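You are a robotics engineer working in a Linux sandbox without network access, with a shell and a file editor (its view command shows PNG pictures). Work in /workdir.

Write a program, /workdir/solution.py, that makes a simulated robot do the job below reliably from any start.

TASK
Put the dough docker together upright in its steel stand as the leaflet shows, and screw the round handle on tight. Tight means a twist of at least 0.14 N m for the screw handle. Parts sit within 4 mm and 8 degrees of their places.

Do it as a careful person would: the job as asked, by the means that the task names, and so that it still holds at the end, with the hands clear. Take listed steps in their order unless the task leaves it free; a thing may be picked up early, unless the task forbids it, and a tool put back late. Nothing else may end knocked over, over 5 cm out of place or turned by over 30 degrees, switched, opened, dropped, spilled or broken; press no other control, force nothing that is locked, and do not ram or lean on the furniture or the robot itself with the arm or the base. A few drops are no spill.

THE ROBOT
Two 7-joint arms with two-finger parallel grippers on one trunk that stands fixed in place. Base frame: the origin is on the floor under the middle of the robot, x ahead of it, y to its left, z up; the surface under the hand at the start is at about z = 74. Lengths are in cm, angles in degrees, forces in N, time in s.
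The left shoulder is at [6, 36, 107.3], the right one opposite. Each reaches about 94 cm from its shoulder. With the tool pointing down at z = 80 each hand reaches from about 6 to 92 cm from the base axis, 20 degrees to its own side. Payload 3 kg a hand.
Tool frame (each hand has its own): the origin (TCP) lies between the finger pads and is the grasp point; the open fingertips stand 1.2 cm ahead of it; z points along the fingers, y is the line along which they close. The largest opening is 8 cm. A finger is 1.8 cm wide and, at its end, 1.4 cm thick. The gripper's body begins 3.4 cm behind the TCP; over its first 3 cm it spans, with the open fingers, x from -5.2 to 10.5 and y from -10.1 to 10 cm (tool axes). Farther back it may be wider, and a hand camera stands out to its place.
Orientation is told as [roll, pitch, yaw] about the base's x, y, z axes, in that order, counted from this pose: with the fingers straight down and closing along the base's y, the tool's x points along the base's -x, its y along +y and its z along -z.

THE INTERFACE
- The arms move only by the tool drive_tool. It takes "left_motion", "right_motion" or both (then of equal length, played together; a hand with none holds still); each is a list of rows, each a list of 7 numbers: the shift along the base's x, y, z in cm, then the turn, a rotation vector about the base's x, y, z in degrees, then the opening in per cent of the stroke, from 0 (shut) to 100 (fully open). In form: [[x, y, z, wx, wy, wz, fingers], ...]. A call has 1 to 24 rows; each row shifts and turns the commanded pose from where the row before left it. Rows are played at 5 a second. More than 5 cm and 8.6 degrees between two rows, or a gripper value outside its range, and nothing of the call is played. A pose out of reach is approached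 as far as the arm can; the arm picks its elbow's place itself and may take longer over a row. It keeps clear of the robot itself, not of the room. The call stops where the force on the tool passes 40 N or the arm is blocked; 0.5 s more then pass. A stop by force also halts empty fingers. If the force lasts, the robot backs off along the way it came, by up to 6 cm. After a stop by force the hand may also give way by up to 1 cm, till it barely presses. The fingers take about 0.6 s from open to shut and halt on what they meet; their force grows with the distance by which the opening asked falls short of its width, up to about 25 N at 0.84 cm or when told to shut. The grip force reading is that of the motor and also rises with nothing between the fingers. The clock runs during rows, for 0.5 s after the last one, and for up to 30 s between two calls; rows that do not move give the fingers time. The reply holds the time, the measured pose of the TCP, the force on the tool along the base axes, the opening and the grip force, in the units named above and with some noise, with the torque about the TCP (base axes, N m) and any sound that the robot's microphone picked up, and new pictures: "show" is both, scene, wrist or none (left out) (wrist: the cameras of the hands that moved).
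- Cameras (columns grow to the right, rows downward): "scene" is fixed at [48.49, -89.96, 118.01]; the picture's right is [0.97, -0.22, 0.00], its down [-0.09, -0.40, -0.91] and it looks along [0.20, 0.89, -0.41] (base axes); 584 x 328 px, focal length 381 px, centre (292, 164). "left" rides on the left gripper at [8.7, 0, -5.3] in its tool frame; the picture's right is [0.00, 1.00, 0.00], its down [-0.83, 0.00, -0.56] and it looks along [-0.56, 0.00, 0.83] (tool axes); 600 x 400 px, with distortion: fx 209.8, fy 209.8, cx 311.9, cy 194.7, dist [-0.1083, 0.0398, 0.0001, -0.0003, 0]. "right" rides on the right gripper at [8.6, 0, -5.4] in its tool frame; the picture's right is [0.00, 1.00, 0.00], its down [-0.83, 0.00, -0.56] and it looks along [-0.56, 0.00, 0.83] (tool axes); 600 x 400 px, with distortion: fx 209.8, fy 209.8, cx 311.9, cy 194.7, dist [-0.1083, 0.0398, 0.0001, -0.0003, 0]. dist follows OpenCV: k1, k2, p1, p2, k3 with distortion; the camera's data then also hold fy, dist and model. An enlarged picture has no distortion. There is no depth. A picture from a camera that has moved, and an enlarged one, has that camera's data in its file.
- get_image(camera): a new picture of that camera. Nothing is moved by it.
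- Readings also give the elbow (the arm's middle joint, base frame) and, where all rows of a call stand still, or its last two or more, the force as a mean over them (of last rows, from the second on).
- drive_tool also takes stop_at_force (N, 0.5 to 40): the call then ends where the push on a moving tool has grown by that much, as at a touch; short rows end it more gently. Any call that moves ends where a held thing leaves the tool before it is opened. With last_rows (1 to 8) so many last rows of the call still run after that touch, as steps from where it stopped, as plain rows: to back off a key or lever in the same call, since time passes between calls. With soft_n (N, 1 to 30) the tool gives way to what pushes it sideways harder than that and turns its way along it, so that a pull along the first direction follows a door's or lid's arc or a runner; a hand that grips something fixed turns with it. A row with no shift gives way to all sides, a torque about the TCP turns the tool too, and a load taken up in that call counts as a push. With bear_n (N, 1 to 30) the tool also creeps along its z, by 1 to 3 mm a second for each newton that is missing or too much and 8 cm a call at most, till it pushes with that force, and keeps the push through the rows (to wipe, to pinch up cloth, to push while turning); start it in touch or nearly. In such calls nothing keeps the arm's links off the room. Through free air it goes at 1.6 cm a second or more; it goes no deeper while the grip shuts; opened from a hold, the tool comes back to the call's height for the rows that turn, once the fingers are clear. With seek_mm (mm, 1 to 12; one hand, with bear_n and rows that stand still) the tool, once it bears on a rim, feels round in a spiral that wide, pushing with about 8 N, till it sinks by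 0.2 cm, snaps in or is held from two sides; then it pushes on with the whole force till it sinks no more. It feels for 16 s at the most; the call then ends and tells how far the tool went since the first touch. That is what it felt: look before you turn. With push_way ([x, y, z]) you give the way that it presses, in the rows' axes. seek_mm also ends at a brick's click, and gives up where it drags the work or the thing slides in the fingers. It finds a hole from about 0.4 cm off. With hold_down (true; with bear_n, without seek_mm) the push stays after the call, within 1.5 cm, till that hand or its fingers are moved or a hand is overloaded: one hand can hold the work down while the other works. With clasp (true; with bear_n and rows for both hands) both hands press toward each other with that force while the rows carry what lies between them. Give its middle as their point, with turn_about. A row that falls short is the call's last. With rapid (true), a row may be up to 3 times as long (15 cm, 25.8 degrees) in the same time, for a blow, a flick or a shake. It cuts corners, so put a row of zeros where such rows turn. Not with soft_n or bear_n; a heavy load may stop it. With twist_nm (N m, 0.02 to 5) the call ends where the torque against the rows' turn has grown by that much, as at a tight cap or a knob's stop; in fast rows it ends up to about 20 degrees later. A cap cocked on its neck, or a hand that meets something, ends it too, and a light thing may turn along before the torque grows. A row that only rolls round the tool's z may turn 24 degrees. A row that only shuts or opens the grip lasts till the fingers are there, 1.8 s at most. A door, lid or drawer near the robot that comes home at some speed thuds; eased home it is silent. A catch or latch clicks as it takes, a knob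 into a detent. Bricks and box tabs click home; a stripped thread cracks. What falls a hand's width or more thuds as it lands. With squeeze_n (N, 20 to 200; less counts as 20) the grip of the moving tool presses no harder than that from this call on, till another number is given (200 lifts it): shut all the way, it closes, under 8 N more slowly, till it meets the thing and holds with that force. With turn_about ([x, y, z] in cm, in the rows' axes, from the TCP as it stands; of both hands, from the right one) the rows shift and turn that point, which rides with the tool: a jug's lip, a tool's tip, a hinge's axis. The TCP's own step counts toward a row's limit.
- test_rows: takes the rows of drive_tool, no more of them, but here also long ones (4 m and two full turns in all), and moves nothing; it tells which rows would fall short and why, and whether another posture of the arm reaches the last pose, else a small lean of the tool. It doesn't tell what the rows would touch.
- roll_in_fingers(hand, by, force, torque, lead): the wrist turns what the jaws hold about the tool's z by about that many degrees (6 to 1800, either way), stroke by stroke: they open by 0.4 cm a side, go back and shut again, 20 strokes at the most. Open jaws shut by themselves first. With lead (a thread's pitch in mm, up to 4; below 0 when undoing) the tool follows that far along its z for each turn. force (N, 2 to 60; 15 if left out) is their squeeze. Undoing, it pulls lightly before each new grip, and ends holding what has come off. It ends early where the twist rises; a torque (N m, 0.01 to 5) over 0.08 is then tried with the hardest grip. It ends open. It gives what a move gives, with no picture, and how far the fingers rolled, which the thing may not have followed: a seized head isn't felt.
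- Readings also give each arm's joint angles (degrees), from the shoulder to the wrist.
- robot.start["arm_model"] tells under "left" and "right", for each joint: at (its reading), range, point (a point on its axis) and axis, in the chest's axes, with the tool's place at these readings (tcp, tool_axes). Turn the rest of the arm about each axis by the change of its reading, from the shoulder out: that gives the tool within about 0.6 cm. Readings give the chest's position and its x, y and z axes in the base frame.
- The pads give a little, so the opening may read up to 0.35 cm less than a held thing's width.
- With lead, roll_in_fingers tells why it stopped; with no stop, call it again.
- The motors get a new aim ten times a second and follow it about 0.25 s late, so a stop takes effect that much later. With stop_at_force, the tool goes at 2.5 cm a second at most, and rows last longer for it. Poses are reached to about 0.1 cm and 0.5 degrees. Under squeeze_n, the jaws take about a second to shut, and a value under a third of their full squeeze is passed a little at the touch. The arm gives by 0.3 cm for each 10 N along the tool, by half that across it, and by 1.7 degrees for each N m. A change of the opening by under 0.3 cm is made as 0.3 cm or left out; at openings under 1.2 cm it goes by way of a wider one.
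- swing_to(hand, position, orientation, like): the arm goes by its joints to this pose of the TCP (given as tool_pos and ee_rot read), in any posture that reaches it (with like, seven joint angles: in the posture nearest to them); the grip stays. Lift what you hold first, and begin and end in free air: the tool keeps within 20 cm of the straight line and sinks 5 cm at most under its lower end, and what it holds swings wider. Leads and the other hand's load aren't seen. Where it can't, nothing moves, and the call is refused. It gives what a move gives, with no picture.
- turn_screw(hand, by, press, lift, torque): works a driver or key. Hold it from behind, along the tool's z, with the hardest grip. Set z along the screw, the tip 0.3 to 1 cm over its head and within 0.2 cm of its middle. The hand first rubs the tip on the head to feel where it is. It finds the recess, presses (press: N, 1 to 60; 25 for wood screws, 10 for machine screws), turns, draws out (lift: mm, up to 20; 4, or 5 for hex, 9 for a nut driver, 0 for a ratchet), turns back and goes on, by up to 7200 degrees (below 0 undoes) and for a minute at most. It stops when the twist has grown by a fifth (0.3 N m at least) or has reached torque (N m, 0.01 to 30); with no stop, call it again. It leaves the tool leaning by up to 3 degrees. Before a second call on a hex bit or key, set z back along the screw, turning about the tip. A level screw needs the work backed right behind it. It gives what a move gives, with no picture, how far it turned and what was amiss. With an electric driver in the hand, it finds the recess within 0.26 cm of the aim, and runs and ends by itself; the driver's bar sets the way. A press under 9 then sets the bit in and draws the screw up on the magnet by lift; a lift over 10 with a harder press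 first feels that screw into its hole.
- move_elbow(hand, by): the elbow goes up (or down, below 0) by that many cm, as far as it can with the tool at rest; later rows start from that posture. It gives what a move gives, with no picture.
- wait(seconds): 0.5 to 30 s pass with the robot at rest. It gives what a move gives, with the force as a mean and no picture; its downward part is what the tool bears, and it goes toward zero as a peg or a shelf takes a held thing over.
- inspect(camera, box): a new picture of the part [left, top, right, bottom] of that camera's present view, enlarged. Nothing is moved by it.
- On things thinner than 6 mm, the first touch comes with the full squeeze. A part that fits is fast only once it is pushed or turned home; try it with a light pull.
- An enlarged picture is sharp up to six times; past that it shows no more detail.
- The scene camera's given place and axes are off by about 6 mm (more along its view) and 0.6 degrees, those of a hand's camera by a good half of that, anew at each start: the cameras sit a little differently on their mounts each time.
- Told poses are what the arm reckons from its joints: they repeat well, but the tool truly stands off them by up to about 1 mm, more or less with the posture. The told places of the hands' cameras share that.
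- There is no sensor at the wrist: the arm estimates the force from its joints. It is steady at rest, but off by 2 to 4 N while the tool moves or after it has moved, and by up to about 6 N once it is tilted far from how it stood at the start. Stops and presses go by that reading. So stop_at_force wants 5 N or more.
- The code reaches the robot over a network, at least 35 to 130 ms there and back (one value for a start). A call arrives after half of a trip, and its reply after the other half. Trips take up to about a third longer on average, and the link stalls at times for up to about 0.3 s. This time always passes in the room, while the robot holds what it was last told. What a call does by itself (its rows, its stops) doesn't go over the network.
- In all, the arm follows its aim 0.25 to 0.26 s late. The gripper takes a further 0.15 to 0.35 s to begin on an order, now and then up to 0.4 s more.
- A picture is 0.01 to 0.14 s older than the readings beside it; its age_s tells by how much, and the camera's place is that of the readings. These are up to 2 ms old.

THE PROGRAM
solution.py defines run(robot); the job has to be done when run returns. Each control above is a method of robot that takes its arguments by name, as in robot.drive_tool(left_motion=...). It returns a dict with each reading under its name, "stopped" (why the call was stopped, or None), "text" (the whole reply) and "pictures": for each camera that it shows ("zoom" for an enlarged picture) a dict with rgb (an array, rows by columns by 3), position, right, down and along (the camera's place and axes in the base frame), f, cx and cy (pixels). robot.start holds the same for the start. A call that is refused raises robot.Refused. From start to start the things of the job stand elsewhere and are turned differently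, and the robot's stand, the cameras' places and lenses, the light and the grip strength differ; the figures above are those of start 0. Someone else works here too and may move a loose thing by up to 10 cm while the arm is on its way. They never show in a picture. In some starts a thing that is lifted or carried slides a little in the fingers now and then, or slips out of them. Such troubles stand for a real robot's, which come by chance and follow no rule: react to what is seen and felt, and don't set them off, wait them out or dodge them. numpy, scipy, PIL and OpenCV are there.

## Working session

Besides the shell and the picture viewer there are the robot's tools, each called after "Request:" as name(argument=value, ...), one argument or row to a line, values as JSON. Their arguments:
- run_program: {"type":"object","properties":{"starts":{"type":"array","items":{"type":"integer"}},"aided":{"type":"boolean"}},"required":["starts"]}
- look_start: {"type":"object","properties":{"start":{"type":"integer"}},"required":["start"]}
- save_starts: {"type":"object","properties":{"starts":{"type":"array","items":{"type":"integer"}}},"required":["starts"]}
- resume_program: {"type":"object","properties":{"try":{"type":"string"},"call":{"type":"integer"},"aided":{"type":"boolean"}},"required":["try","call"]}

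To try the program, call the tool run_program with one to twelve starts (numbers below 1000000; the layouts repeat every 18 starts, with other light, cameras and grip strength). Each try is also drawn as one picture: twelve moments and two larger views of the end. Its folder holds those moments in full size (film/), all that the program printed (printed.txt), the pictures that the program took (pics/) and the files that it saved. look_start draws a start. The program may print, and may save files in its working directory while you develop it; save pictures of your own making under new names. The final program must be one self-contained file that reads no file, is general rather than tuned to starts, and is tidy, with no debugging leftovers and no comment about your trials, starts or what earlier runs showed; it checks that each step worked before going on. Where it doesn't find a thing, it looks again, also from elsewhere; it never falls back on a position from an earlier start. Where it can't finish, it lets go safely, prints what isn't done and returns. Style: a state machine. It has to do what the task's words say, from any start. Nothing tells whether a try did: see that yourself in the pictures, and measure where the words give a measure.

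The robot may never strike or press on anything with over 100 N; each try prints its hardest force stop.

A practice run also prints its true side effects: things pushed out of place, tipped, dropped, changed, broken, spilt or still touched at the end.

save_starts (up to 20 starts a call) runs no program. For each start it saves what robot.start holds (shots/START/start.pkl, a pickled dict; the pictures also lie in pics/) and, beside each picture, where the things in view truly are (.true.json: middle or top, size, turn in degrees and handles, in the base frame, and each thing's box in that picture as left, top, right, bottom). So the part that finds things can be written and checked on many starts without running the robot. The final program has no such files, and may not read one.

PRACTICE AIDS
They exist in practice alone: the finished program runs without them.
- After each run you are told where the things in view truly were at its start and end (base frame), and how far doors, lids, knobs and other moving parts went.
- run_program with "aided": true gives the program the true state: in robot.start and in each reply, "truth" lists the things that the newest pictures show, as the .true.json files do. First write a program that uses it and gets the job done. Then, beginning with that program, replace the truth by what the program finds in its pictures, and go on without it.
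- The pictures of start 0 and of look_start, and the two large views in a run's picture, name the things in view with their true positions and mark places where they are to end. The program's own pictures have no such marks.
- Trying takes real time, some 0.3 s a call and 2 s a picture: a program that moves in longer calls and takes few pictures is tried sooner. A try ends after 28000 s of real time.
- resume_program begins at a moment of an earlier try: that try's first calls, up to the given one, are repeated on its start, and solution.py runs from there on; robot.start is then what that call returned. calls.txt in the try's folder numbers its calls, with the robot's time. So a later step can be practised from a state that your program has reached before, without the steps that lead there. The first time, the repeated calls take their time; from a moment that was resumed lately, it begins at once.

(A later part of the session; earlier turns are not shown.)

```bash
cd /workdir; cat dev/p5_find.py; cat dev/p2_models.py
```

```text
# ---------------------------------------------------------------- finding things

CELL = 0.4
GRID = block(np.arange(26, 104, CELL), np.arange(-76, 76, CELL), (0,)).reshape(195, 380, 3)


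def wood_tone(views):
    """The colour of the table top in these views."""
    samples = []
    for view in views:
        pixels = view.project(GRID[20:130:3, 60:-60:3].reshape(-1, 3) + Z * TABLE)
        logs = view.read(view.logs, pixels[view.inside(pixels)])
        samples.append(np.c_[logs[:, 0] - logs[:, 1], logs[:, 2] - logs[:, 1], logs.mean(1)])
    samples = np.vstack(samples)
    red, blue = samples[:, 0], samples[:, 1]
    return tuple(np.median(samples[(red - blue > 0.4) & (red > 0.05) & (red < 0.55)], axis=0))


class Plan:
    """The table as seen from above, pieced together from several views."""

    def __init__(self, views, screens=()):
        self.views = views
        self.masks = [cv2.dilate(view.paint([body for body in screens if view.local(body)[:, 2].min() > 1],
                                            view.hidden.copy()), np.ones((5, 5), np.uint8)) for view in views]

    def show(self, colour, height):
        """How well each cell shows a colour at that height; cells that no view has seen give 0."""
        points, total, weights = GRID + Z * height, 0.0, 0.004
        for view, mask in zip(self.views, self.masks):
            pixels, ray = view.project(points), view.camera[:3, 3] - points
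            weight = view.inside(pixels) * (view.read(mask, pixels) == 0) * unit(ray)[..., 2] ** 4
            total, weights = total + weight * view.read(view.colour(colour), pixels), weights + weight
        return (total / weights).astype(np.float32)


def match(image, inner, outer, weight=1.0):
    """For each cell, the image's mean in one region round it less that in another; regions are tests of (x, y)."""
    x, y = np.mgrid[-64:65, -64:65] * CELL
    kernel = inner(x, y) / np.sum(inner(x, y)) - weight * outer(x, y) / np.sum(outer(x, y))
    return cv2.filter2D(image, -1, kernel.astype(np.float32), borderType=cv2.BORDER_CONSTANT)


def band(near, far):
    return lambda x, y: (np.hypot(x, y) >= near) & (np.hypot(x, y) < far)


def peaks(image, least, spacing, height):
    """The places where an image peaks, the highest first."""
    cells = np.argwhere((image == ndimage.maximum_filter(image, int(spacing / CELL) | 1)) & (image > least))
    found = []
    for i, j in sorted(cells, key=lambda cell: -image[tuple(cell)]):
        if all(apart(GRID[i, j], other) > spacing for other in found):
            found.append(GRID[i, j] + Z * height)
    return found


def fit_standing(kind, views, guesses):
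    """Fit a thing that stands level on the table to the views that show it largest."""
    best, most = None, 0.3
    for guess in guesses:
        thing = Thing(kind, guess)
        shown = [len(kind.shape.edges(guess, view, 900)[0]) for view in views]
        sights = [(views[i], kind.shape) for i in np.argsort(shown)[-3:] if shown[i] > 0.4 * max(shown)]
        thing.place, score = fit(sights, guess, [1.5, 1.5, 0.01, 0.05, 0.05, 3], reaches=(10, 8, 5, 4, 3), search=1.2)
        thing.score = score
        if score > most:
            best, most = thing, score
    return best


def find_stand(views):
    likeness = match(Plan(views).show("grey", TABLE + 2), band(0, 6.5), band(8, 9.5))
    return fit_standing(STAND, views, [level(spot) for spot in peaks(likeness, 0.3, 10, TABLE)[:2]])


def find_leaflet(views):
    likeness = match(Plan(views).show("pale", TABLE), lambda x, y: (x > 0) & (x < 3) & (np.abs(y) < 21),
                     lambda x, y: (x > -2) & (x < 1) & (np.abs(y) < 25) & ((x < 0) | (np.abs(y) > 22.5)))
    guesses = [frame(spot, turn(Z * yaw) @ turn(-Y * LEAFLET_LEAN))
               for spot in peaks(likeness, 0.3, 10, TABLE)[:1] for yaw in (-4, 0, 4)]
    return fit_standing(LEAFLET, views, guesses)


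def find_boards(views):
    """The two boards, the one with the axle's holder first."""
    green = cv2.morphologyEx(np.uint8(Plan(views).show("green", TABLE + 1.2) > 0.5), cv2.MORPH_OPEN, np.ones((3, 3)))
    labels, count = ndimage.label(green)
    guesses = []
    for label in 1 + np.argsort(ndimage.sum(green, labels, range(1, count + 1)))[::-1][:2]:
        (x, y), sides, yaw = cv2.minAreaRect(GRID[labels == label][:, :2].astype(np.float32))
        if min(sides) > 15:
            guesses.append(level((x, y, TABLE), wrap(yaw, 90)))
    pairs = [[fit_standing(kind, views, [guess]) for kind, guess in zip((AXLE_BOARD, PIN_BOARD), order)]
             for order in itertools.permutations(guesses, 2)]
    return max((pair for pair in pairs if all(pair)), key=lambda pair: sum(board.score for board in pair), default=[])


def find_table_top(views):
    """How far each cell lies inside the edge of the wooden top."""
    wood = cv2.morphologyEx(np.uint8(Plan(views).show("wood", TABLE) > 0.6), cv2.MORPH_OPEN, np.ones((9, 9)))
    labels, count = ndimage.label(wood)
    cells = np.argwhere(labels == 1 + np.argmax(ndimage.sum(wood, labels, range(1, count + 1))))
    top = cv2.fillConvexPoly(np.zeros_like(wood), cv2.convexHull(np.int32(cells[:, ::-1])), 1)
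    return ndimage.distance_transform_edt(np.pad(top, 1))[1:-1, 1:-1] * CELL


def find_loose(plan, top, stand):
    """Where parts seem to lie within a mask of cells, by their colour and size; on the pale stand, pins by their shadows."""
    height = TABLE + 1.6
    red, blue, pale, black = (plan.show(colour, height) * top for colour in ("red", "blue", "pale", "black"))
    pale = np.where(apart(GRID, stand.middle) > STAND.radius + 1, pale, plan.show("rough", height + 1))
    likeness = {GUIDE: match(red, band(0.6, 2.2), band(4, 5), 0.5),
                SPACER: match(blue, band(0, 1.1), band(2.5, 3.5), 0.5),
                PIN_WHEEL: match(pale, band(0, 2.2), band(3.6, 4.8)),
                HANDLE: match(black, band(0, 1.4), band(4.4, 5.6), 1.5)}
    likeness[HANDLE] = cv2.GaussianBlur(np.maximum(likeness[HANDLE], 0), (0, 0), 1.0 / CELL) * 2
    upright = match(np.minimum(plan.show("black", height + 2.4), black), band(0, 1.0), band(2.5, 4))
    likeness[AXLE] = np.maximum(likeness[HANDLE], 1.5 * upright)
    return [Thing(kind, frame(spot, turn(Y * 90 * (kind is AXLE))) @ frame(-kind.mark)) for kind, image in likeness.items()
            for spot in peaks(image, 0.3, max(1.7 * kind.radius, 5 * (kind.low < -3)), height)[:ORDER.count(kind) + 3]]


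def resting_turns(kind):
    """The ways in which a part may lie, as rough rotations."""
    def tipped(slant, count, period=360):
        return [turn(Z * a) @ turn(Y * slant) for a in np.arange(count) * period / count]

    if kind is HANDLE:
        return tipped(90, 36) + [np.eye(3)]
    if kind is AXLE:
        return [lying @ turn(Z * a) for lying in tipped(92, 24) for a in (0, 90)] + tipped(0, 4, 180)
    if kind is PIN_WHEEL:
        flat = [turn_onto(Z, lean[:, 2]) @ turn(Z * a) for lean in [np.eye(3)] + tipped(25, 5) for a in (0, 10, 20)]
        return flat + [on_two_pins @ turn(Z * 15) for on_two_pins in tipped(45, 10) + tipped(67, 12) + tipped(90, 12, 180)]
    return [np.eye(3)] + tipped(45 if kind is SPACER else 25, 6) + tipped(90, 4, 180)


def fit_part(shape, views, guesses, spread, search=0.0):
    """The best of the fits of a shape from several guesses: (frame, score)."""
    def attempt(guess, reaches, reach):
        place, score = fit([(view, shape) for view in views], guess, spread, reaches, reach)
        sunk = TABLE - carry(place, np.vstack(shape.bodies))[:, 2].min()  # so deep, it has been laid on its shadow
        return place, score * soft(0.9 - sunk, 0.4)

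    rough = sorted((attempt(guess, (18, 12, 8, 5), search) for guess in guesses), key=lambda result: -result[1])
    return max((attempt(place, (8, 5, 4, 3), min(search, 0.2)) for place, _ in rough[:3]), key=lambda result: result[1])


def fit_resting(kind, views, ground):
    """Fit a part that lies anyhow near a point of the ground: (frame, score)."""
    spread = (1, 1, 1, 4, 4, 8) if kind in (HANDLE, AXLE) else (1, 1, 1, 15, 15, 15)
    turns = np.array(resting_turns(kind))
    heights = 0.2 - (turns[:, 2] @ (kind.points - kind.mark).T).min(1)
    guesses, place, score = frame(ground + np.outer(heights, Z), turns) @ frame(-kind.mark), None, -1
    for _ in range(4):
        found = fit_part(DISTANT_AXLE if kind is AXLE else kind.shape, views, guesses, spread, search=1.3)
        if kind is HANDLE:
            found = fit_part(kind.shape, views, either_way(found[0]), spread)
        if found[1] < score + 0.01:
            break
        place, score = found
        guesses = frame(block((-0.8, 0, 0.8), (-0.8, 0, 0.8), (0,))) @ place
        if score < 0.7:
            guesses = [*guesses, *frame(carry(place, kind.mark), turns) @ frame(-kind.mark)]
    upside_down = kind not in (HANDLE, AXLE) and place[2, 2] < 0
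    return place @ frame(rotation=turn(X * 180 * upside_down)), score


def fit_turned_axle(axle, views):
    """Fit the axle however its flat grip is turned; lying, it rests on one of the grip's sides: (frame, score)."""
    along = axle.place[:3, 2]
    square = frame(axle.place[:3, 3], turn(Z * heading(along)) @ turn(Y * angle(along, Z)))
    guesses = [frame(Z * up) @ square @ level(Z * slide, a)
               for a, slide, up in block(range(0, 180, 20 if axle.upright else 90), (0, -0.6, 0.6), (0, 0.5))]
    return fit_part(AXLE.shape, views, guesses, (0.3, 0.3, 0.3, 1, 1, 3), search=0.3)


def fit_held(part, view):
    """Fit a part in the fingers, in a view that is told in the tool's frame: (frame, score)."""
    sights = [(view, part.kind.shape)]
    spread = np.array([0.1, 0.03, 0.1, 1, 0.5 if part.kind is HANDLE else 3, 4 if part.kind is PIN_WHEEL else 1])
    place, score = fit(sights, fit(sights, part.place, 2 * spread, slack=0.1, search=0.2)[0], spread, slack=0.1)
    for slide, tilt in ((0, 0), (0, -20), (0, 20), (1.5, 0), (3, 0)):
        guess = frame(Z * slide, turn(Y * tilt)) @ part.place
        slid, better = fit(sights, guess, [0.6, 0.05, 0.6, 2, 15, 15], slack=0.1, search=1.2)
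        slid, better = fit(sights, slid, spread, slack=0.1)
        if better > 1.25 * score:
            place, score = slid, better
    if part.kind is not AXLE:
        # One view tells the range poorly: it is set so that the part has moved, if at all, downward.
        ray, down = unit(place[:3, 3] - view.camera[:3, 3]), unit(Z - view.tool[2, :3])
        stiffness = np.eye(3) - 0.95 * np.outer(down, down)
        moved = carry(place @ inverse(part.place), np.zeros(3))
        place[:3, 3] -= ray * (ray @ stiffness @ moved) / (ray @ stiffness @ ray + 0.08)
    return place, score


def either_way(place):
    """Guesses for the handle, whose two ends look much alike."""
    return [place @ frame(Z * slide, turn(X * flip)) for slide in (0, -0.5, 0.5) for flip in (0, 180)]


# ---------------------------------------------------------------- the things of the job


class Solid:
    """An upright prism on a rounded rectangle; with no half sides it is a cylinder."""

    def __init__(self, radius, low, high, half=(0, 0), at=(0, 0)):
        self.radius, self.low, self.high, self.half, self.at = radius, low, high, np.array(half), np.array(at)
        ring = circle(radius, 0, 48) @ turn(Z * 3.75)
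        ring[:, :2] += np.sign(ring[:, :2]) * half + at
        self.points = np.vstack([ring + Z * low, ring + Z * high])

    def distance(self, points):
        side = np.linalg.norm(np.maximum(np.abs(points[..., :2] - self.at) - self.half, 0), axis=-1) - self.radius
        up = np.maximum(self.low - points[..., 2], points[..., 2] - self.high)
        return np.hypot(np.maximum(side, 0), np.maximum(up, 0)) + np.minimum(np.maximum(side, up), 0)

    def rim(self, side):
        """The edge of its top (1) or bottom (-1) face."""
        return self.points[np.r_[0:48, 0] + 48 * (side > 0)], side * Z, False

    def rims(self):
        return [self.rim(1), self.rim(-1)]


class Kind:
    """A sort of thing: the room it takes, how it looks and, for a part, how it is held.

    A part's z runs up the axle. width lies between the jaws, grips are the places along z where it may
    be held, azimuths the ways round z, and it fits in its place at every multiple of period. A pad
    touches it at span to either side of the grip.
    """

    def __init__(self, name, solids, shape, width=0.0, grips=(0.0,), azimuths=np.arange(0, 360, 7.5), period=15, span=0.0):
        self.name, self.solids, self.shape = name, solids, shape
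        self.width, self.grips, self.azimuths, self.period, self.span = width, grips, azimuths, period, span
        self.points = np.vstack([solid.points for solid in solids])
        self.low, self.high = self.points[:, 2].min(), self.points[:, 2].max()
        self.radius = apart(self.points, (0, 0)).max()
        self.mark = Z * (solids[-1].low + solids[-1].high) / 2  # the middle of what is seen best from afar

    def distance(self, points):
        return np.min([solid.distance(points) for solid in self.solids], axis=0)


def ring_kind(name, colour, radius):
    body, bore = Solid(radius, -0.5, 0.5), Solid(0.54, -0.5, 0.5)
    return Kind(name, [body], Shape(colour, [body.points], body.rims() + bore.rims()), width=2 * radius)


def pin_wheel_kind():
    boss, hub, bore = Solid(1.09, -0.7, 0.7), Solid(1.8, -0.4, 0.4), Solid(0.53, -0.7, 0.7)
    pin = lathe((0.36, 1.6), (0.36, 2.075), (0.2, 2.67), (0.12, 2.75), count=12) @ turn(Y * 90).T
    shape = Shape("grey", [boss.points, hub.points] + [pin @ turn(Z * a).T for a in range(0, 360, 30)],
                  boss.rims() + hub.rims() + bore.rims())
    solids = [boss, Solid(2.2, -0.38, 0.38), Solid(2.75, -0.15, 0.15)]
    return Kind("pin wheel", solids, shape, width=5.4, azimuths=np.arange(15.0, 360, 30), period=30, span=0.6)


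def handle_kind():
    """Its steel ferrule is at the lower end."""
    ferrule, bore = Solid(1.24, -3.5, -3.0), Solid(0.42, -3.5, -2.0)
    grip, cap = Solid(1.22, -3.0, 3.0), Solid(0.89, 3.0, 3.5)
    seam = grip.rim(-1)[0][::-1]
    shape = Shape("black", [np.vstack([grip.points, cap.points])],
                  [ferrule.rim(-1), bore.rim(-1), cap.rim(1), (seam, unit(seam * [1, 1, 0]), True)], [ferrule.points])
    return Kind("handle", [ferrule, cap, grip], shape, width=2.4, grips=(1.9, 0.0, -1.5, -2.5))


def axle_kind():
    """Its frame lies at the tip of the thread."""
    rod = [Solid(0.5, -12, -6.7), Solid(0.5, -6.7, -1.4)]
    solids = [Solid(0.4, -1.4, 0), *rod, Solid(1.3, -12.6, -12), Solid(0.3, -19.6, -12.6, half=(0.6, 0.9))]
    return Kind("axle", solids, axle_shape(-19.6), width=1.0, grips=(-3.0, -6.0, -9.0), period=180)


def axle_shape(lowest):
    """The axle from its tip down to where it is hidden."""
    collar, thread = Solid(1.3, -12.6, -12), lathe((0.4, -1.4), (0.4, -0.1), (0.3, 0))
    rod = Solid(0.5, max(lowest, -12), -1.4).points
    if lowest > -12.1:
        return Shape("any", [thread, rod], [Solid(0.3, -1, 0).rim(1)])
    grip = np.vstack([Solid(radius, z, -12.6, half=(0.6, 0.9)).points for radius, z in ((0.3, lowest + 0.15), (0.15, lowest))])
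    return Shape("black", [grip], [collar.rim(1)], plain=[collar.points, rod, thread])


def board_kind(name, length, pegs, extras=()):
    plate = Solid(1.3, 0, 1.2, half=(length / 2 - 1.3, 8.7))
    solids = [plate, *extras] + [Solid(0.4, 1.2, 2.0, at=peg) for peg in pegs]
    return Kind(name, solids, Shape("green", [solid.points for solid in (plate, *extras)], [plate.rim(1)]))


def stand_kind():
    disc, boss = Solid(7.0, 0, 2.0), Solid(2.6, 2.0, 5.2)
    return Kind("stand", [disc, boss], Shape("grey", [disc.points, boss.points], [disc.rim(1), boss.rim(1)]))


def leaflet_kind():
    """Its frame lies in the middle of the sheet's foot, with x up the sheet."""
    sheet = Solid(0.1, -12, -0.25, half=(15.0, 20.9), at=(15.1, 0))
    return Kind("leaflet", [sheet], Shape("grey", [block((0.2, 30.25), (-21, 21), (0,))]))


def pads_shape(gap):
    """The edges of the two black finger pads, in the tool's frame."""
    seams = np.array([[[0.861, 0.945, 0.8], [0.871, 0.94, -0.45]], [[0.7, 0.8, -0.534], [-0.7, 0.8, -0.535]],
                      [[0.86, 0.1, 1.014], [0.86, 0.7, 1.029]], [[-0.84, 0.6, -0.517], [-0.84, 0.05, -0.503]]])
    seams = seams + Y * gap / 2
    return Shape("dark", lines=[(line, unit(X - Z), True) for line in (*seams, *(seams * [1, -1, 1])[:, ::-1])])


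GUIDE, SPACER = ring_kind("guide wheel", "red", 2.6), ring_kind("spacer", "blue", 1.1)
PIN_WHEEL, HANDLE, AXLE = pin_wheel_kind(), handle_kind(), axle_kind()
STAND, LEAFLET = stand_kind(), leaflet_kind()
HOLDER = Solid(0.05, 1.2, 4.2, half=(1.85, 2.15), at=(7, 5.5))
AXLE_BOARD = board_kind("axle board", 23, [(0, -4), (0, 1.5), (0, 7), (-7.5, -4), (-7.5, 5.5)],
                        [HOLDER, Solid(1.7, 1.2, 2.8, at=(7, -3.5))])
PIN_BOARD = board_kind("pin wheel board", 21, [(4, -5), (4, 4), (-6, 4), (-6, -5)])
SOCKET = Shape("any", lines=[Solid(2.57, 2, 5.2).rim(1), Solid(0.01, 1, 5.2, half=(0.94, 1.24)).rim(1)])
STANDING_AXLE = axle_shape(-15.4)  # its foot may be hidden in the holder or the stand
DISTANT_AXLE = Shape("grey", AXLE.shape.bodies, AXLE.shape.lines)  # from afar, only colour tells it from its shadow
TABLE = 74.0
SOCKET_FLOOR = 1.0  # over the table
LEAFLET_LEAN = 61.1  # from the level
COLLAR_TOP, THREAD = -12.0, 1.4  # along the axle

# The leaflet's steps, from the stand up.
ORDER = [AXLE, GUIDE, PIN_WHEEL, SPACER, PIN_WHEEL, SPACER, PIN_WHEEL, SPACER, PIN_WHEEL, GUIDE, HANDLE]


class Thing:
    """A thing in the room, and the views in which it was measured."""

    def __init__(self, kind, place):
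        self.kind, self.place, self.views = kind, place, []

    @property
    def middle(self):
        return carry(self.place, self.kind.mark)

    @property
    def points(self):
        return carry(self.place, self.kind.points)

    @property
    def bodies(self):
        return [carry(self.place, solid.points) for solid in self.kind.solids]

    @property
    def upright(self):
        return self.place[2, 2] > 0.9

    @property
    def shape(self):
        return STANDING_AXLE if self.kind is AXLE and self.upright else self.kind.shape

    def distance(self, points):
        return self.kind.distance(carry(inverse(self.place), points))
```

```bash
cd /workdir; cat dev/p3_arm.py; cat dev/harness.py; cat build.py; cat dev/s_axle.py dev/s_drop.py
```

```text
# ---------------------------------------------------------------- the arms

UPPER_ARM, FOREARM, WRIST_BACK, WRIST_SIDE = 32.66, 39.28, 20.7, 8.8
STROKE, PALM_BACK = 8.0, 3.4
HOME_JOINTS = [0, -30, 0, 156, 0, 54, 0]


class Setback(Exception):
    """A step did not work; the message says what was seen or felt."""


def balls(points, radius):
    return np.c_[points, np.full(len(points), radius)]


def carry_balls(axes, origins, spheres):
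    """Balls of one frame, laid out for each of many frames."""
    centres = spheres[:, :3] @ np.swapaxes(axes, -1, -2) + origins[:, None]
    return np.dstack([centres, np.broadcast_to(spheres[:, 3], centres.shape[:2])])


# The gripper's body, the camera and the last link as balls in the tool's frame, margins included.
PALM = np.vstack([balls(block((-0.8, 0.8), np.linspace(-9.1, 9.1, 13), (-4.4,)), 1.3),
                  balls(block((0,), np.linspace(-7.4, 7.4, 7), (-7.2,)), 3.5),
                  balls(block((-2.6, -4.2), (-0.9, 0.9), (-4.5, -6.6)), 1.6)])
CAMERA = np.vstack([balls([[9.1, 0, -6.1]], 2.6), balls([[4.5, 0, -9.5], [7.0, 0, -8.8]], 2.2)])
FLANGE = balls([[0, 0, -13], [0, 0, -18]], 5.2)


def finger_balls(width, gap):
    """Points of the room that the fingers sweep when they close from gap to width."""
    across = (-0.9, -0.3, 0.3, 0.9)
    parts = [block(across, np.linspace(width / 2, gap / 2 + 1.4, 6), (1.2,))]
    parts += [block(across, (width / 2, gap / 2 + 0.7, gap / 2 + out), (z,))
              for z, out in ((0.3, 1.45), (-0.6, 1.55), (-1.5, 2.1), (-2.5, 2.6))]
    points = np.vstack(parts)
    return balls(np.vstack([points, points * [1, -1, 1]]), 0.0)


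def hand_bodies(gap):
    """What the hand's own camera sees of the hand, as convex bodies in the tool's frame."""
    pad = block((-0.9, 0.9), (gap / 2, gap / 2 + 1.5), (-0.55, 1.2))
    shank = np.vstack([block((-0.9, 0.9), (gap / 2 + 0.1, gap / 2 + 1.55), (-0.5,)),
                       block((-1.1, 1.1), (gap / 2 + 0.1, gap / 2 + 2.7), (-2.4, -3.5))])
    return [pad, shank, pad * [1, -1, 1], shank * [1, -1, 1], block((-5.2, 2.3), (-10, 10), (-3.3, -6))]


def fit_pads(sights, along):
    """Where the finger pads seem to be for a camera that sits off its told place, most of all along its view."""
    spread, found = [0.4, 0.4, 0.4, 0.3, 0.3, 0.3], []
    for depth in np.arange(-1.8, 1.9, 0.3):
        seen, _ = fit(sights, frame(depth * along), spread, reaches=(16, 12, 8, 5), search=1.3, slack=3)
        for reaches in ((16, 10, 6), (6, 4, 3, 3)):
            seen, score = fit(sights, frame(seen[:3, 3]), spread, reaches, slack=0.05)
        found.append((seen, score))
    return max(found, key=lambda result: result[1])


class Arm:
    """One arm with its gripper and its camera."""

    def __init__(self, robot, side):
        start, model = robot.start, robot.start["arm_model"][side]
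        self.robot, self.side, self.readings = robot, side, dict(start)
        self.shoulder = carry(frame(start["chest position"], np.transpose(start["chest axes"])), model["point"][0])
        self.outward = np.sign(self.shoulder[1])
        self.sense = np.sign(np.dot(model["axis"][6], model["tool_axes"][2]))
        self.twists = np.sort(self.sense * np.array(model["range"][6]))
        self.knob = balls([[2.5, 5.5 * self.outward, -13], [5.0, 4.0 * self.outward, -13]], 4.2)
        self.lens = start["pictures"][side]
        self.aim = self.pose
        self.asked_gap = min(self.gap, STROKE)
        self.mount = inverse(self.tool) @ View(self.lens).camera
        self.correction = np.eye(4)
        self.tone = (*WOOD, 4.85)
        self.held = None  # the part in the fingers, placed in the tool's frame

    # ---- readings

    def call(self, control, **arguments):
        reply = getattr(self.robot, control)(**arguments)
        self.readings.update(reply)
        return reply

    def reading(self, name):
        return np.array(self.readings[f"{self.side}_{name}"], float)

    @property
    def gap(self):
        return float(self.reading("finger_gap"))

    @property
    def pose(self):
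        pose = np.r_[self.reading("tool_pos"), self.reading("ee_rot")]
        yaw = heading(pose[:3] - self.shoulder) - self.sense * self.reading("joint angles")[6]
        pose[5] = yaw + wrap(pose[5] - yaw)
        return pose

    @property
    def tool(self):
        return frame_of(self.pose)

    @property
    def home(self):
        return np.array([42, self.shoulder[1], 102, 0, 0, 0.0])

    # ---- what the arm can do

    def posture(self, poses):
        """The wrist's centre, the forearm's way back, the wrist's side and the stretch, with the elbow up."""
        along = tool_axes(poses)[..., 2]
        hub = poses[:, :3] - WRIST_BACK * along
        back = unit(unit(self.shoulder - hub) + 0.7 * Z)
        for _ in range(3):
            side = unit(back - (back * along).sum(1, keepdims=True) * along)
            wrist = hub + WRIST_SIDE * side
            stretch = np.linalg.norm(self.shoulder - wrist, axis=1)
            inward = unit(self.shoulder - wrist)
            upward = unit(Z - inward[:, 2:] * inward)
            rise = np.arccos(np.clip((stretch ** 2 + FOREARM ** 2 - UPPER_ARM ** 2) / (2 * stretch * FOREARM), -1, 1))
            rise = rise[:, None] + np.radians(12.1)
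            back = np.cos(rise) * inward + np.sin(rise) * upward
        return wrist, back, side, stretch

    def strain(self, poses, reach=70.8):
        """How hard each pose is on the joints: near 0 when easy, infinite beyond their reach."""
        axes = tool_axes(poses)
        wrist, back, side, stretch = self.posture(poses)
        bearing = heading(wrist - self.shoulder)
        twist = np.degrees(np.arctan2(-(side * axes[..., 1]).sum(1), (side * axes[..., 0]).sum(1)))
        twist = bearing - poses[:, 5] + wrap(twist - bearing + poses[:, 5])
        spare = np.minimum(twist - self.twists[0], self.twists[1] - twist)
        bend = angle(-back, axes[..., 2])
        unflipped = (np.cross(axes[..., 2], side) * np.cross(self.shoulder - wrist, Z)).sum(1) > 0.25 * stretch
        fits = ((stretch > 27) & (stretch < reach) & (spare > 10) & (bend > 22) & (bend < 150) & unflipped
                & (poses[:, 1] * self.outward > -20))
        cost = (np.clip(stretch - 66, 0, None) * 0.8 + np.clip(40 - spare, 0, None) * 0.05
                + np.clip(40 - bend, 0, None) * 0.1 + np.abs(twist) * 0.012)
        return np.where(fits, cost, np.inf)

    def ways(self, a, b):
        """The straight way between two poses, and ways on which the hand is upright and drawn in at their middle."""
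        middle = (a + b) / 2 * [1, 1, 1, 0, 0, 1]
        inward = unit((self.shoulder - middle[:3]) * [1, 1, 0])
        return [[a, b]] + [[a, shifted(middle, pull * inward), b] for pull in (0, 8, 16, 24)]

    def body(self, poses, fingers):
        """The hand and the forearm as balls, for each pose."""
        axes = tool_axes(poses)
        wrist, back, side, _ = self.posture(poses)
        hinge = np.cross(axes[..., 2], side)
        centres = [wrist + k * hinge for k in (-8.3, 0, 8.3)] + [wrist - WRIST_SIDE * side - 2 * axes[..., 2]]
        centres += [wrist + d * back + k * hinge for d in (8, 16, 24) for k in (-5, 5)]
        forearm = np.dstack([np.stack(centres, 1), np.full((len(poses), len(centres)), 6.6)])
        hand = np.vstack([fingers, PALM, CAMERA, FLANGE, self.knob])
        return np.hstack([carry_balls(axes, poses[:, :3], hand), forearm])

    def load(self):
        """The fingers as they stand and what they hold, as balls in the tool's frame."""
        fingers = finger_balls(self.gap, max(self.gap, self.asked_gap))
        return fingers if self.held is None else np.vstack([fingers, balls(self.held.points[::4], 0.0)])

    # ---- moving

    def rows_to(self, start, goal, step):
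        path = np.linspace(start, goal, 9)
        axes = tool_axes(path)
        swing = np.linalg.norm(turn_vector(axes[1:] @ np.swapaxes(axes[:-1], 1, 2)), axis=1).max() * 8
        count = int(np.ceil(max(np.linalg.norm(goal[:3] - start[:3]) / step, swing / 8.2, 1)))
        marks = np.r_[0:count, count - 0.3, count] / count if count > 1 else np.array([0.0, 1.0])
        path = start + marks[:, None] * (goal - start)
        axes = tool_axes(path)
        return np.c_[np.diff(path[:, :3], axis=0), turn_vector(axes[1:] @ np.swapaxes(axes[:-1], 1, 2)),
                     np.full(len(path) - 1, 100 * self.asked_gap / STROKE)]

    def drive(self, *route, step=4.5, **guard):
        """Go straight from pose to pose; False if something stopped the arm."""
        route = [self.aim] + [np.array(pose, float) for pose in route]
        rows = np.vstack([self.rows_to(a, b, step) for a, b in zip(route, route[1:])])
        for first in range(0, len(rows), 24):
            if self.call("drive_tool", **{f"{self.side}_motion": rows[first:first + 24].tolist()}, **guard)["stopped"]:
                self.aim = self.pose
                break
        else:
            self.aim = route[-1]
        if self.held is not None and self.gap < self.held.kind.width - 0.6:
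            name, self.held = self.held.kind.name, None
            raise Setback(f"the {name} slipped out of the fingers")
        return not self.readings["stopped"]

    def go(self, *route, within=0.6, step=4.5):
        """Go through free air, and correct what the joints leave undone at the end."""
        goal = np.array(route[-1], float)
        for _ in range(4):
            if not self.drive(*route, step=step):
                raise Setback(f"the {self.side} arm was stopped: {self.readings['stopped']}")
            miss = goal - self.pose
            if np.linalg.norm(miss[:3]) < within and np.abs(miss[3:]).max() < 0.3 + 5 * within:
                return
            self.aim, route = goal - miss, [goal]
        if np.linalg.norm(miss[:3]) > 1:
            self.aim = self.pose
            raise Setback(f"the {self.side} arm fell short of its pose")

    def raise_elbow(self):
        """Undo the elbow's sideways drift, which leads to the joints' ends and takes the forearm off its way."""
        if abs(self.reading("joint angles")[2]) < 10:
            return
        if np.allclose(self.aim, self.home):
            self.call("swing_to", hand=self.side, position=self.home[:3].tolist(), orientation=[0, 0, 0], like=HOME_JOINTS)
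        else:
            self.call("move_elbow", hand=self.side, by=30)

    def set_gap(self, gap):
        self.asked_gap = float(np.clip(gap, 0, STROKE))
        self.drive(self.aim)

    def release(self, gap=STROKE):
        self.held = None
        self.set_gap(gap)

    # ---- looking

    def pixels(self, local):
        """Where points of the camera's frame lie in its distorted picture."""
        k1, k2 = self.lens["dist"][:2]
        flat = local[..., :2] / np.maximum(local[..., 2:], 0.3)
        spread = np.minimum((flat ** 2).sum(-1, keepdims=True), 4)
        return flat * (1 + k1 * spread + k2 * spread ** 2) * self.lens["f"] + [self.lens["cx"], self.lens["cy"]]

    def picture(self, points=None, margin=1.0):
        """The whole picture, or an enlarged one of the given points and a margin round them."""
        if points is None:
            return self.call("get_image", camera=self.side)["pictures"][self.side]
        size = np.array(self.lens["rgb"].shape[1::-1], float)
        local = carry(inverse(self.tool @ self.mount @ self.correction), points)
        pixels = np.clip(self.pixels(local), 0, size)
        low, high = pixels.min(0), pixels.max(0)
        pad = margin * self.lens["f"] / max(np.median(local[:, 2]), 3)
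        half = np.clip(((high - low + 2 * pad) / size).max(), 0.17, 0.98) * size / 2
        middle = np.clip((low + high) / 2, half, size - half)
        box = np.round(np.r_[middle - half, middle + half]).astype(int).tolist()
        return self.call("inspect", camera=self.side, box=box)["pictures"]["zoom"]

    def look(self, points=None, margin=1.0, past_held=True):
        """A view with the camera's true place, in which the hand (and what it holds) is masked."""
        view = View(self.picture(points, margin), self.tone)
        view.camera = view.camera @ self.correction
        view.tool = self.tool
        bodies = hand_bodies(self.gap) + (self.held.bodies if self.held and past_held else [])
        view.hidden = cv2.dilate(view.paint([carry(view.tool, body) for body in bodies]), np.ones((9, 9), np.uint8))
        return view

    def calibrate(self):
        """Find how the camera truly sits from the finger pads, whose places are known; False if that fails."""
        sights = []
        for gap, sides in ((2.0, [(1, -1)]), (STROKE, [(1,), (-1,)])):
            self.set_gap(gap)
            for side in sides:
                pads = np.vstack([hand_bodies(self.gap)[0] * [1, sign, 1] for sign in side])
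                view = View(self.picture(carry(self.tool, pads), 0.8), self.tone)
                sights.append((view.seen_from(self.tool), pads_shape(self.gap)))
        seen, score = fit_pads(sights, self.mount[:3, 2])
        if score > 0.65:
            self.correction = inverse(self.mount) @ inverse(seen) @ self.mount
        return score > 0.65




# ================= development harness (never in the final file) =================
import pickle as _pk, time as _tm, os as _os, copy as _cp, traceback as _tb
np.set_printoptions(precision=2, suppress=True, linewidth=200)
_REC = []; _FITS = []; _STATE = {'n': 0, 'time': 0, 'pics': 0}
def say(*a):
    with open('log.txt', 'a') as f: print(f"[{_STATE['n']} t{_STATE['time']:.0f}]", *a, file=f)
class _Proxy:
    def __init__(s, r): s._r = r; s.start = r.start; s.Refused = r.Refused
    def __getattr__(s, name):
        def call(**kw):
            try: r = getattr(s._r, name)(**kw)
            except s._r.Refused as e:
                say('   REFUSED', name, e); _REC.append((name, kw, e)); _STATE['n'] += 1; raise
            _STATE['n'] += 1; _STATE['time'] = r.get('time', _STATE['time']); _REC.append((name, kw, r))
            if r.get('pictures'): _STATE['pics'] += 1
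            if r.get('pictures'): r = dict(r); _REC[-1] = (name, kw, r)
            ex = [l for l in r['text'].split('\n') if l and not l.startswith(('left_', 'right_', 'chest', 'time')) and 'joints allow' not in l and 'stops so far' not in l]
            if name not in ('inspect', 'get_image'):
                h = kw.get('hand') or ('left' if 'left_motion' in kw else 'right')
                opt = {k: v for k, v in kw.items() if not k.endswith('motion')}
                if ex or r['stopped'] or set(opt) - {'stop_at_force'}:
                    say('   ', name, h, opt, 'pos', r.get(h + '_tool_pos'), r.get(h + '_ee_rot'), 'F', r.get(h + '_force'), 'T', r.get(h + '_ft_torque'), 'gap', r.get(h + '_finger_gap'), '|', r['stopped'], ex)
            return r
        return call
def _desc(f): return f"{f[:3,3]} axis {f[:3,2]} tilt {angle(f[:3,2],Z):.1f} yaw {heading(f[:,0]):.1f}"
_fp = fit_part
def fit_part(shape, views, guesses, *a, **k):
    t = _tm.time(); r = _fp(shape, views, guesses, *a, **k); kind = next((q for q in _KINDS if q.shape is shape), AXLE)
    if _FITS and _FITS[-1][1] == [v.idx for v in views] and abs(_FITS[-1][3] - r[1]) < .015: return r
    _FITS.append((kind.name, [v.idx for v in views], r[0], r[1]))
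    say(f'  fit#{len(_FITS)-1}', kind.name, [v.idx for v in views], _desc(r[0]), f'score {r[1]:.2f} ({_tm.time()-t:.1f}s)'); return r
_look = Arm.look
_VIEWS = {}
def _look2(s, *a, **k):
    v = _look(s, *a, **k); v.idx = len(_REC) - 1; _VIEWS[v.idx] = dict(camera=v.camera, tool=v.tool, tone=v.tone, hidden=np.packbits(v.hidden), side=s.side, gap=s.gap); return v
Arm.look = _look2
_cal = Arm.calibrate
def _cal2(s):
    r = _cal(s); say('  calib', s.side, s.correction[:3, 3], turn_vector(s.correction[:3, :3]), f'score {r:.2f}'); return r
Arm.calibrate = _cal2
_fit = fit; _LAST = []
def fit(sights, *a, **k):
    r = _fit(sights, *a, **k); _LAST.append((sights, r)); del _LAST[:-40]; return r
_mih = Job.measure_in_hand
def _mih2(s, arm):
    b = arm.held.place; del _LAST[:]
    try: return _mih(s, arm)
    finally:
        sc = [r[1] for _, r in _LAST]; v = _LAST[-1][0][0][0]; p = arm.held.place
        _FITS.append((arm.held.kind.name, [v.idx], v.tool @ p, max(sc), v.tool @ b))
        say(f'  inhand#{len(_FITS)-1}', arm.held.kind.name, [v.idx], p[:3, 3], 'moved', p[:3, 3] - b[:3, 3], turn_vector(p[:3, :3] @ b[:3, :3].T), 'scores', np.array(sc)[1::2], 'gap', arm.gap)
Job.measure_in_hand = _mih2
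_pr = Job.probe
def _pr2(s, arm, start, offset, depth):
    r = _pr(s, arm, start, offset, depth); say('  probe', arm.held.kind.name, offset, f'sunk {r:.2f} of {depth:.2f}'); return r
Job.probe = _pr2
_fm = Scene.find_mouth
def _fm2(s, views):
    del _LAST[:]
    try: return _fm(s, views)
    finally:
        if _LAST:
            p, sc = max((r for _, r in _LAST), key=lambda r: r[1]); _FITS.append(('tip' if s.built else 'socket', [v.idx for v in views], p, sc))
            say(f'  mouth#{len(_FITS)-1}', [v.idx for v in views], _desc(p), f'score {sc:.2f}')
Scene.find_mouth = _fm2
_up = Scene.update
def _up2(s, views):
    try: _up(s, views)
    finally:
        say('  views', [v.idx for v in views], 'tones', np.array([a.tone for a in s.arms]).ravel())
        say('  fixtures', '; '.join(f"{t.kind.name} {t.place[:2,3]} {heading(t.place[:,1])-90:.1f} {getattr(t,'score',0):.2f}" for t in s.fixtures))
        say('  loose', '; '.join(f"{t.kind.name} {t.middle[:2]}" for t in s.loose))
Scene.update = _up2
_pp = Scene.plan_pick
def _pp2(s, part, *a):
    t = _tm.time(); r = _pp(s, part, *a)
    say('  plan', part.kind.name, r.arm and f'{r.arm.side} {r.pose} held {r.held[:3, 3]} tau {angle(-Z, r.held[:3, 2]):.0f} gap {r.gap:.1f} cost {r.cost:.1f}', f'without {[o.kind.name for w in a for o in w]} ({_tm.time()-t:.1f}s)'); return r
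Scene.plan_pick = _pp2
def _snapshot(job):
    memo = {id(job.robot): None}
    for a in job.arms: memo[id(a.readings)] = None; memo[id(a.lens)] = {k: (v if k != 'rgb' else np.zeros((400, 600, 0))) for k, v in a.lens.items()}
    things = job.scene.loose + ([job.part] if job.part else [])
    for t in things:
        for v in t.views: v.maps = {}
    job = _cp.copy(job); job.grasp = job.stroke = None; job.retry = job.retry.__func__
    for k in _KINDS: memo[id(k)] = k.name
    j = _cp.deepcopy(job, memo)
    def plain(o):
        if isinstance(o, (Job, Arm, Scene, Thing, View)):
            if id(o) not in seen:
                seen[id(o)] = d = {'__c': type(o).__name__}; d.update({k: plain(v) for k, v in o.__dict__.items()})
                if 'logs' in d: d['logs'] = d['logs'].astype(np.float16)
            return seen[id(o)]
        if isinstance(o, Grasp): return None
        if isinstance(o, (list, tuple)): return type(o)(plain(v) for v in o)
        if callable(o): return o.__name__
        return o
    seen = {}
    return plain(j)
_KINDS = [GUIDE, SPACER, PIN_WHEEL, HANDLE, AXLE, STAND, LEAFLET, AXLE_BOARD, PIN_BOARD]
def _restore(d, robot, readings):
    seen = {}
    def make(o):
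        if isinstance(o, dict) and '__c' in o:
            if id(o) not in seen:
                seen[id(o)] = x = object.__new__(globals()[o['__c']]); x.__dict__.update({k: make(v) for k, v in o.items() if k != '__c'})
                if isinstance(x, Thing): x.kind = next(k for k in _KINDS if k.name == x.kind)
                if isinstance(x, View): x.logs = x.logs.astype(np.float32)
                if isinstance(x, (Arm, Job)): x.robot = robot
                if isinstance(x, Arm): x.readings = dict(readings)
            return seen[id(o)]
        if isinstance(o, (list, tuple)): return type(o)(make(v) for v in o)
        return o
    j = make(d); j.retry = getattr(j, j.retry); return j
def _wrap_state(name):
    f = getattr(Job, name)
    def g(s):
        say('STATE', name, len(s.scene.built))
        if name in ('choose', 'aim', 'screw', 'recover', 'set_down') and SAVE:
            _pk.dump((name, _snapshot(s), {k: v for k, v in s.arms[0].readings.items() if k != 'pictures'}), open(f"ck_{_STATE['n']:04d}.pkl", 'wb'))
        if STOP_AT and STOP_AT(s, name): return None
        try: return f(s)
        except Setback as e: say('SETBACK', e); raise
    g.__name__ = name; setattr(Job, name, g)
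for _n in 'calibrate survey measure choose push pick aim lower verify set_down screw tighten inspect recover give_up finish'.split():
    if hasattr(Job, _n): _wrap_state(_n)
DROP = None  # function(job, kind, rng) -> None | ('rows', n) | ('disc', r)
_D = {'held': None, 'plan': None, 'job': None, 'rng': None}
_call = Arm.call
def _call2(s, control, **kw):
    job = _D['job']
    if DROP and job and control == 'drive_tool' and s.held is not None and 'bear_n' not in kw:
        if _D['held'] is not s.held: _D.update(held=s.held, plan=DROP(job, s.held.kind, _D['rng']), rows=0)
        key = f'{s.side}_motion'; rows = kw[key]; plan = _D['plan']
        if plan:
            at = carry(s.tool, s.held.place[:3, 3]) + np.cumsum(np.array(rows)[:, :3], 0)
            r = apart(at, job.scene.stand.middle)
            hit = np.flatnonzero(_D['rows'] + np.arange(len(rows)) >= plan[1]) if plan[0] == 'rows' else np.flatnonzero((r < 9) & (at[:, 2] > 94))
            _D['rows'] += len(rows)
            if len(hit):
                k = hit[0]; wide = min(100, (s.held.kind.width + 0.8) * 12.5)
                if plan[0] == 'rows':
                    _call(s, control, **{key: (rows[:k] + [row[:6] + [wide] for row in (rows[k:] + [[0] * 7] * 3)[:3]])[:24]})
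                else:
                    _call(s, control, **{key: rows[:k + 1]})
                    here = carry(s.tool, s.held.place[:3, 3]); mid = job.scene.stand.middle
                    to = mid + unit((here - mid) * [1, 1, 0]) * plan[1] - here
                    _call(s, control, **{key: [[to[0] / 3, to[1] / 3, 0, 0, 0, 0, 0]] * 3})
                    _call(s, control, **{key: [[0] * 6 + [wide]] * 3})
                say('DROPPED', s.held.kind.name, plan, s.pose); _D['plan'] = None
                reply = _call(s, control, **{key: [[0] * 7]}); reply['stopped'] = s.readings['stopped'] = 'dropped'
                return reply
    return _call(s, control, **kw)
Arm.call = _call2
SAVE = True; STOP_AT = None; RESUME = None; SCRIPT = None
def run(robot):
    proxy = _Proxy(robot)
    try:
        if RESUME:
            name, d, _ = _pk.load(open(RESUME, 'rb')); _STATE['n'] = int(RESUME[-8:-4]); job = _restore(d, proxy, robot.start)
            (SCRIPT or (lambda j: j.run(getattr(j, name))))(job)
        else:
            job = Job(proxy); _D.update(job=job, rng=np.random.default_rng(int(abs(robot.start['left_tool_pos'][0] * 1e3 + robot.start['right_tool_pos'][1] * 1e5)))); (SCRIPT or (lambda j: j.run(j.calibrate)))(job)
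    except Exception:
        say(_tb.format_exc()); print(_tb.format_exc()[-700:])
    finally:
        _pk.dump(dict(start=robot.start, rec=[(n, k, r if isinstance(r, dict) else str(r)) for n, k, r in _REC], fits=_FITS, views=_VIEWS), open('rec.pkl', 'wb'))
import sys,os
src=''.join(open(f'/workdir/dev/{n}').read() for n in sorted(os.listdir('/workdir/dev')) if n[0]=='p' and n[1].isdigit() and n.endswith('.py'))
if sys.argv[1:2]!=['final']:
    src+=open('/workdir/dev/harness.py').read()+'\n'.join(open(a).read() if os.path.exists(a) else a for a in sys.argv[1:])+'\n'
compile(src,'s','exec'); open('/workdir/solution.py','w').write(src); print(src.count('\n'),'lines')
def DROP(job, kind, rng):
    if job.picks > 1 or job.setbacks: return None
    return ('rows', rng.integers(6, 24))
STOP_AT = lambda job, name: name == 'choose' and len(job.scene.built) == 1
def DROP(job, kind, rng):
    if job.picks > 1 or job.setbacks: return None
    u = rng.random()
    if kind is AXLE: return ('rows', rng.integers(12, 30)) if u < .7 else None
    return ('disc', rng.uniform(4, 6)) if u < .25 else ('rows', rng.integers(6, 36)) if u < .4 else None
```

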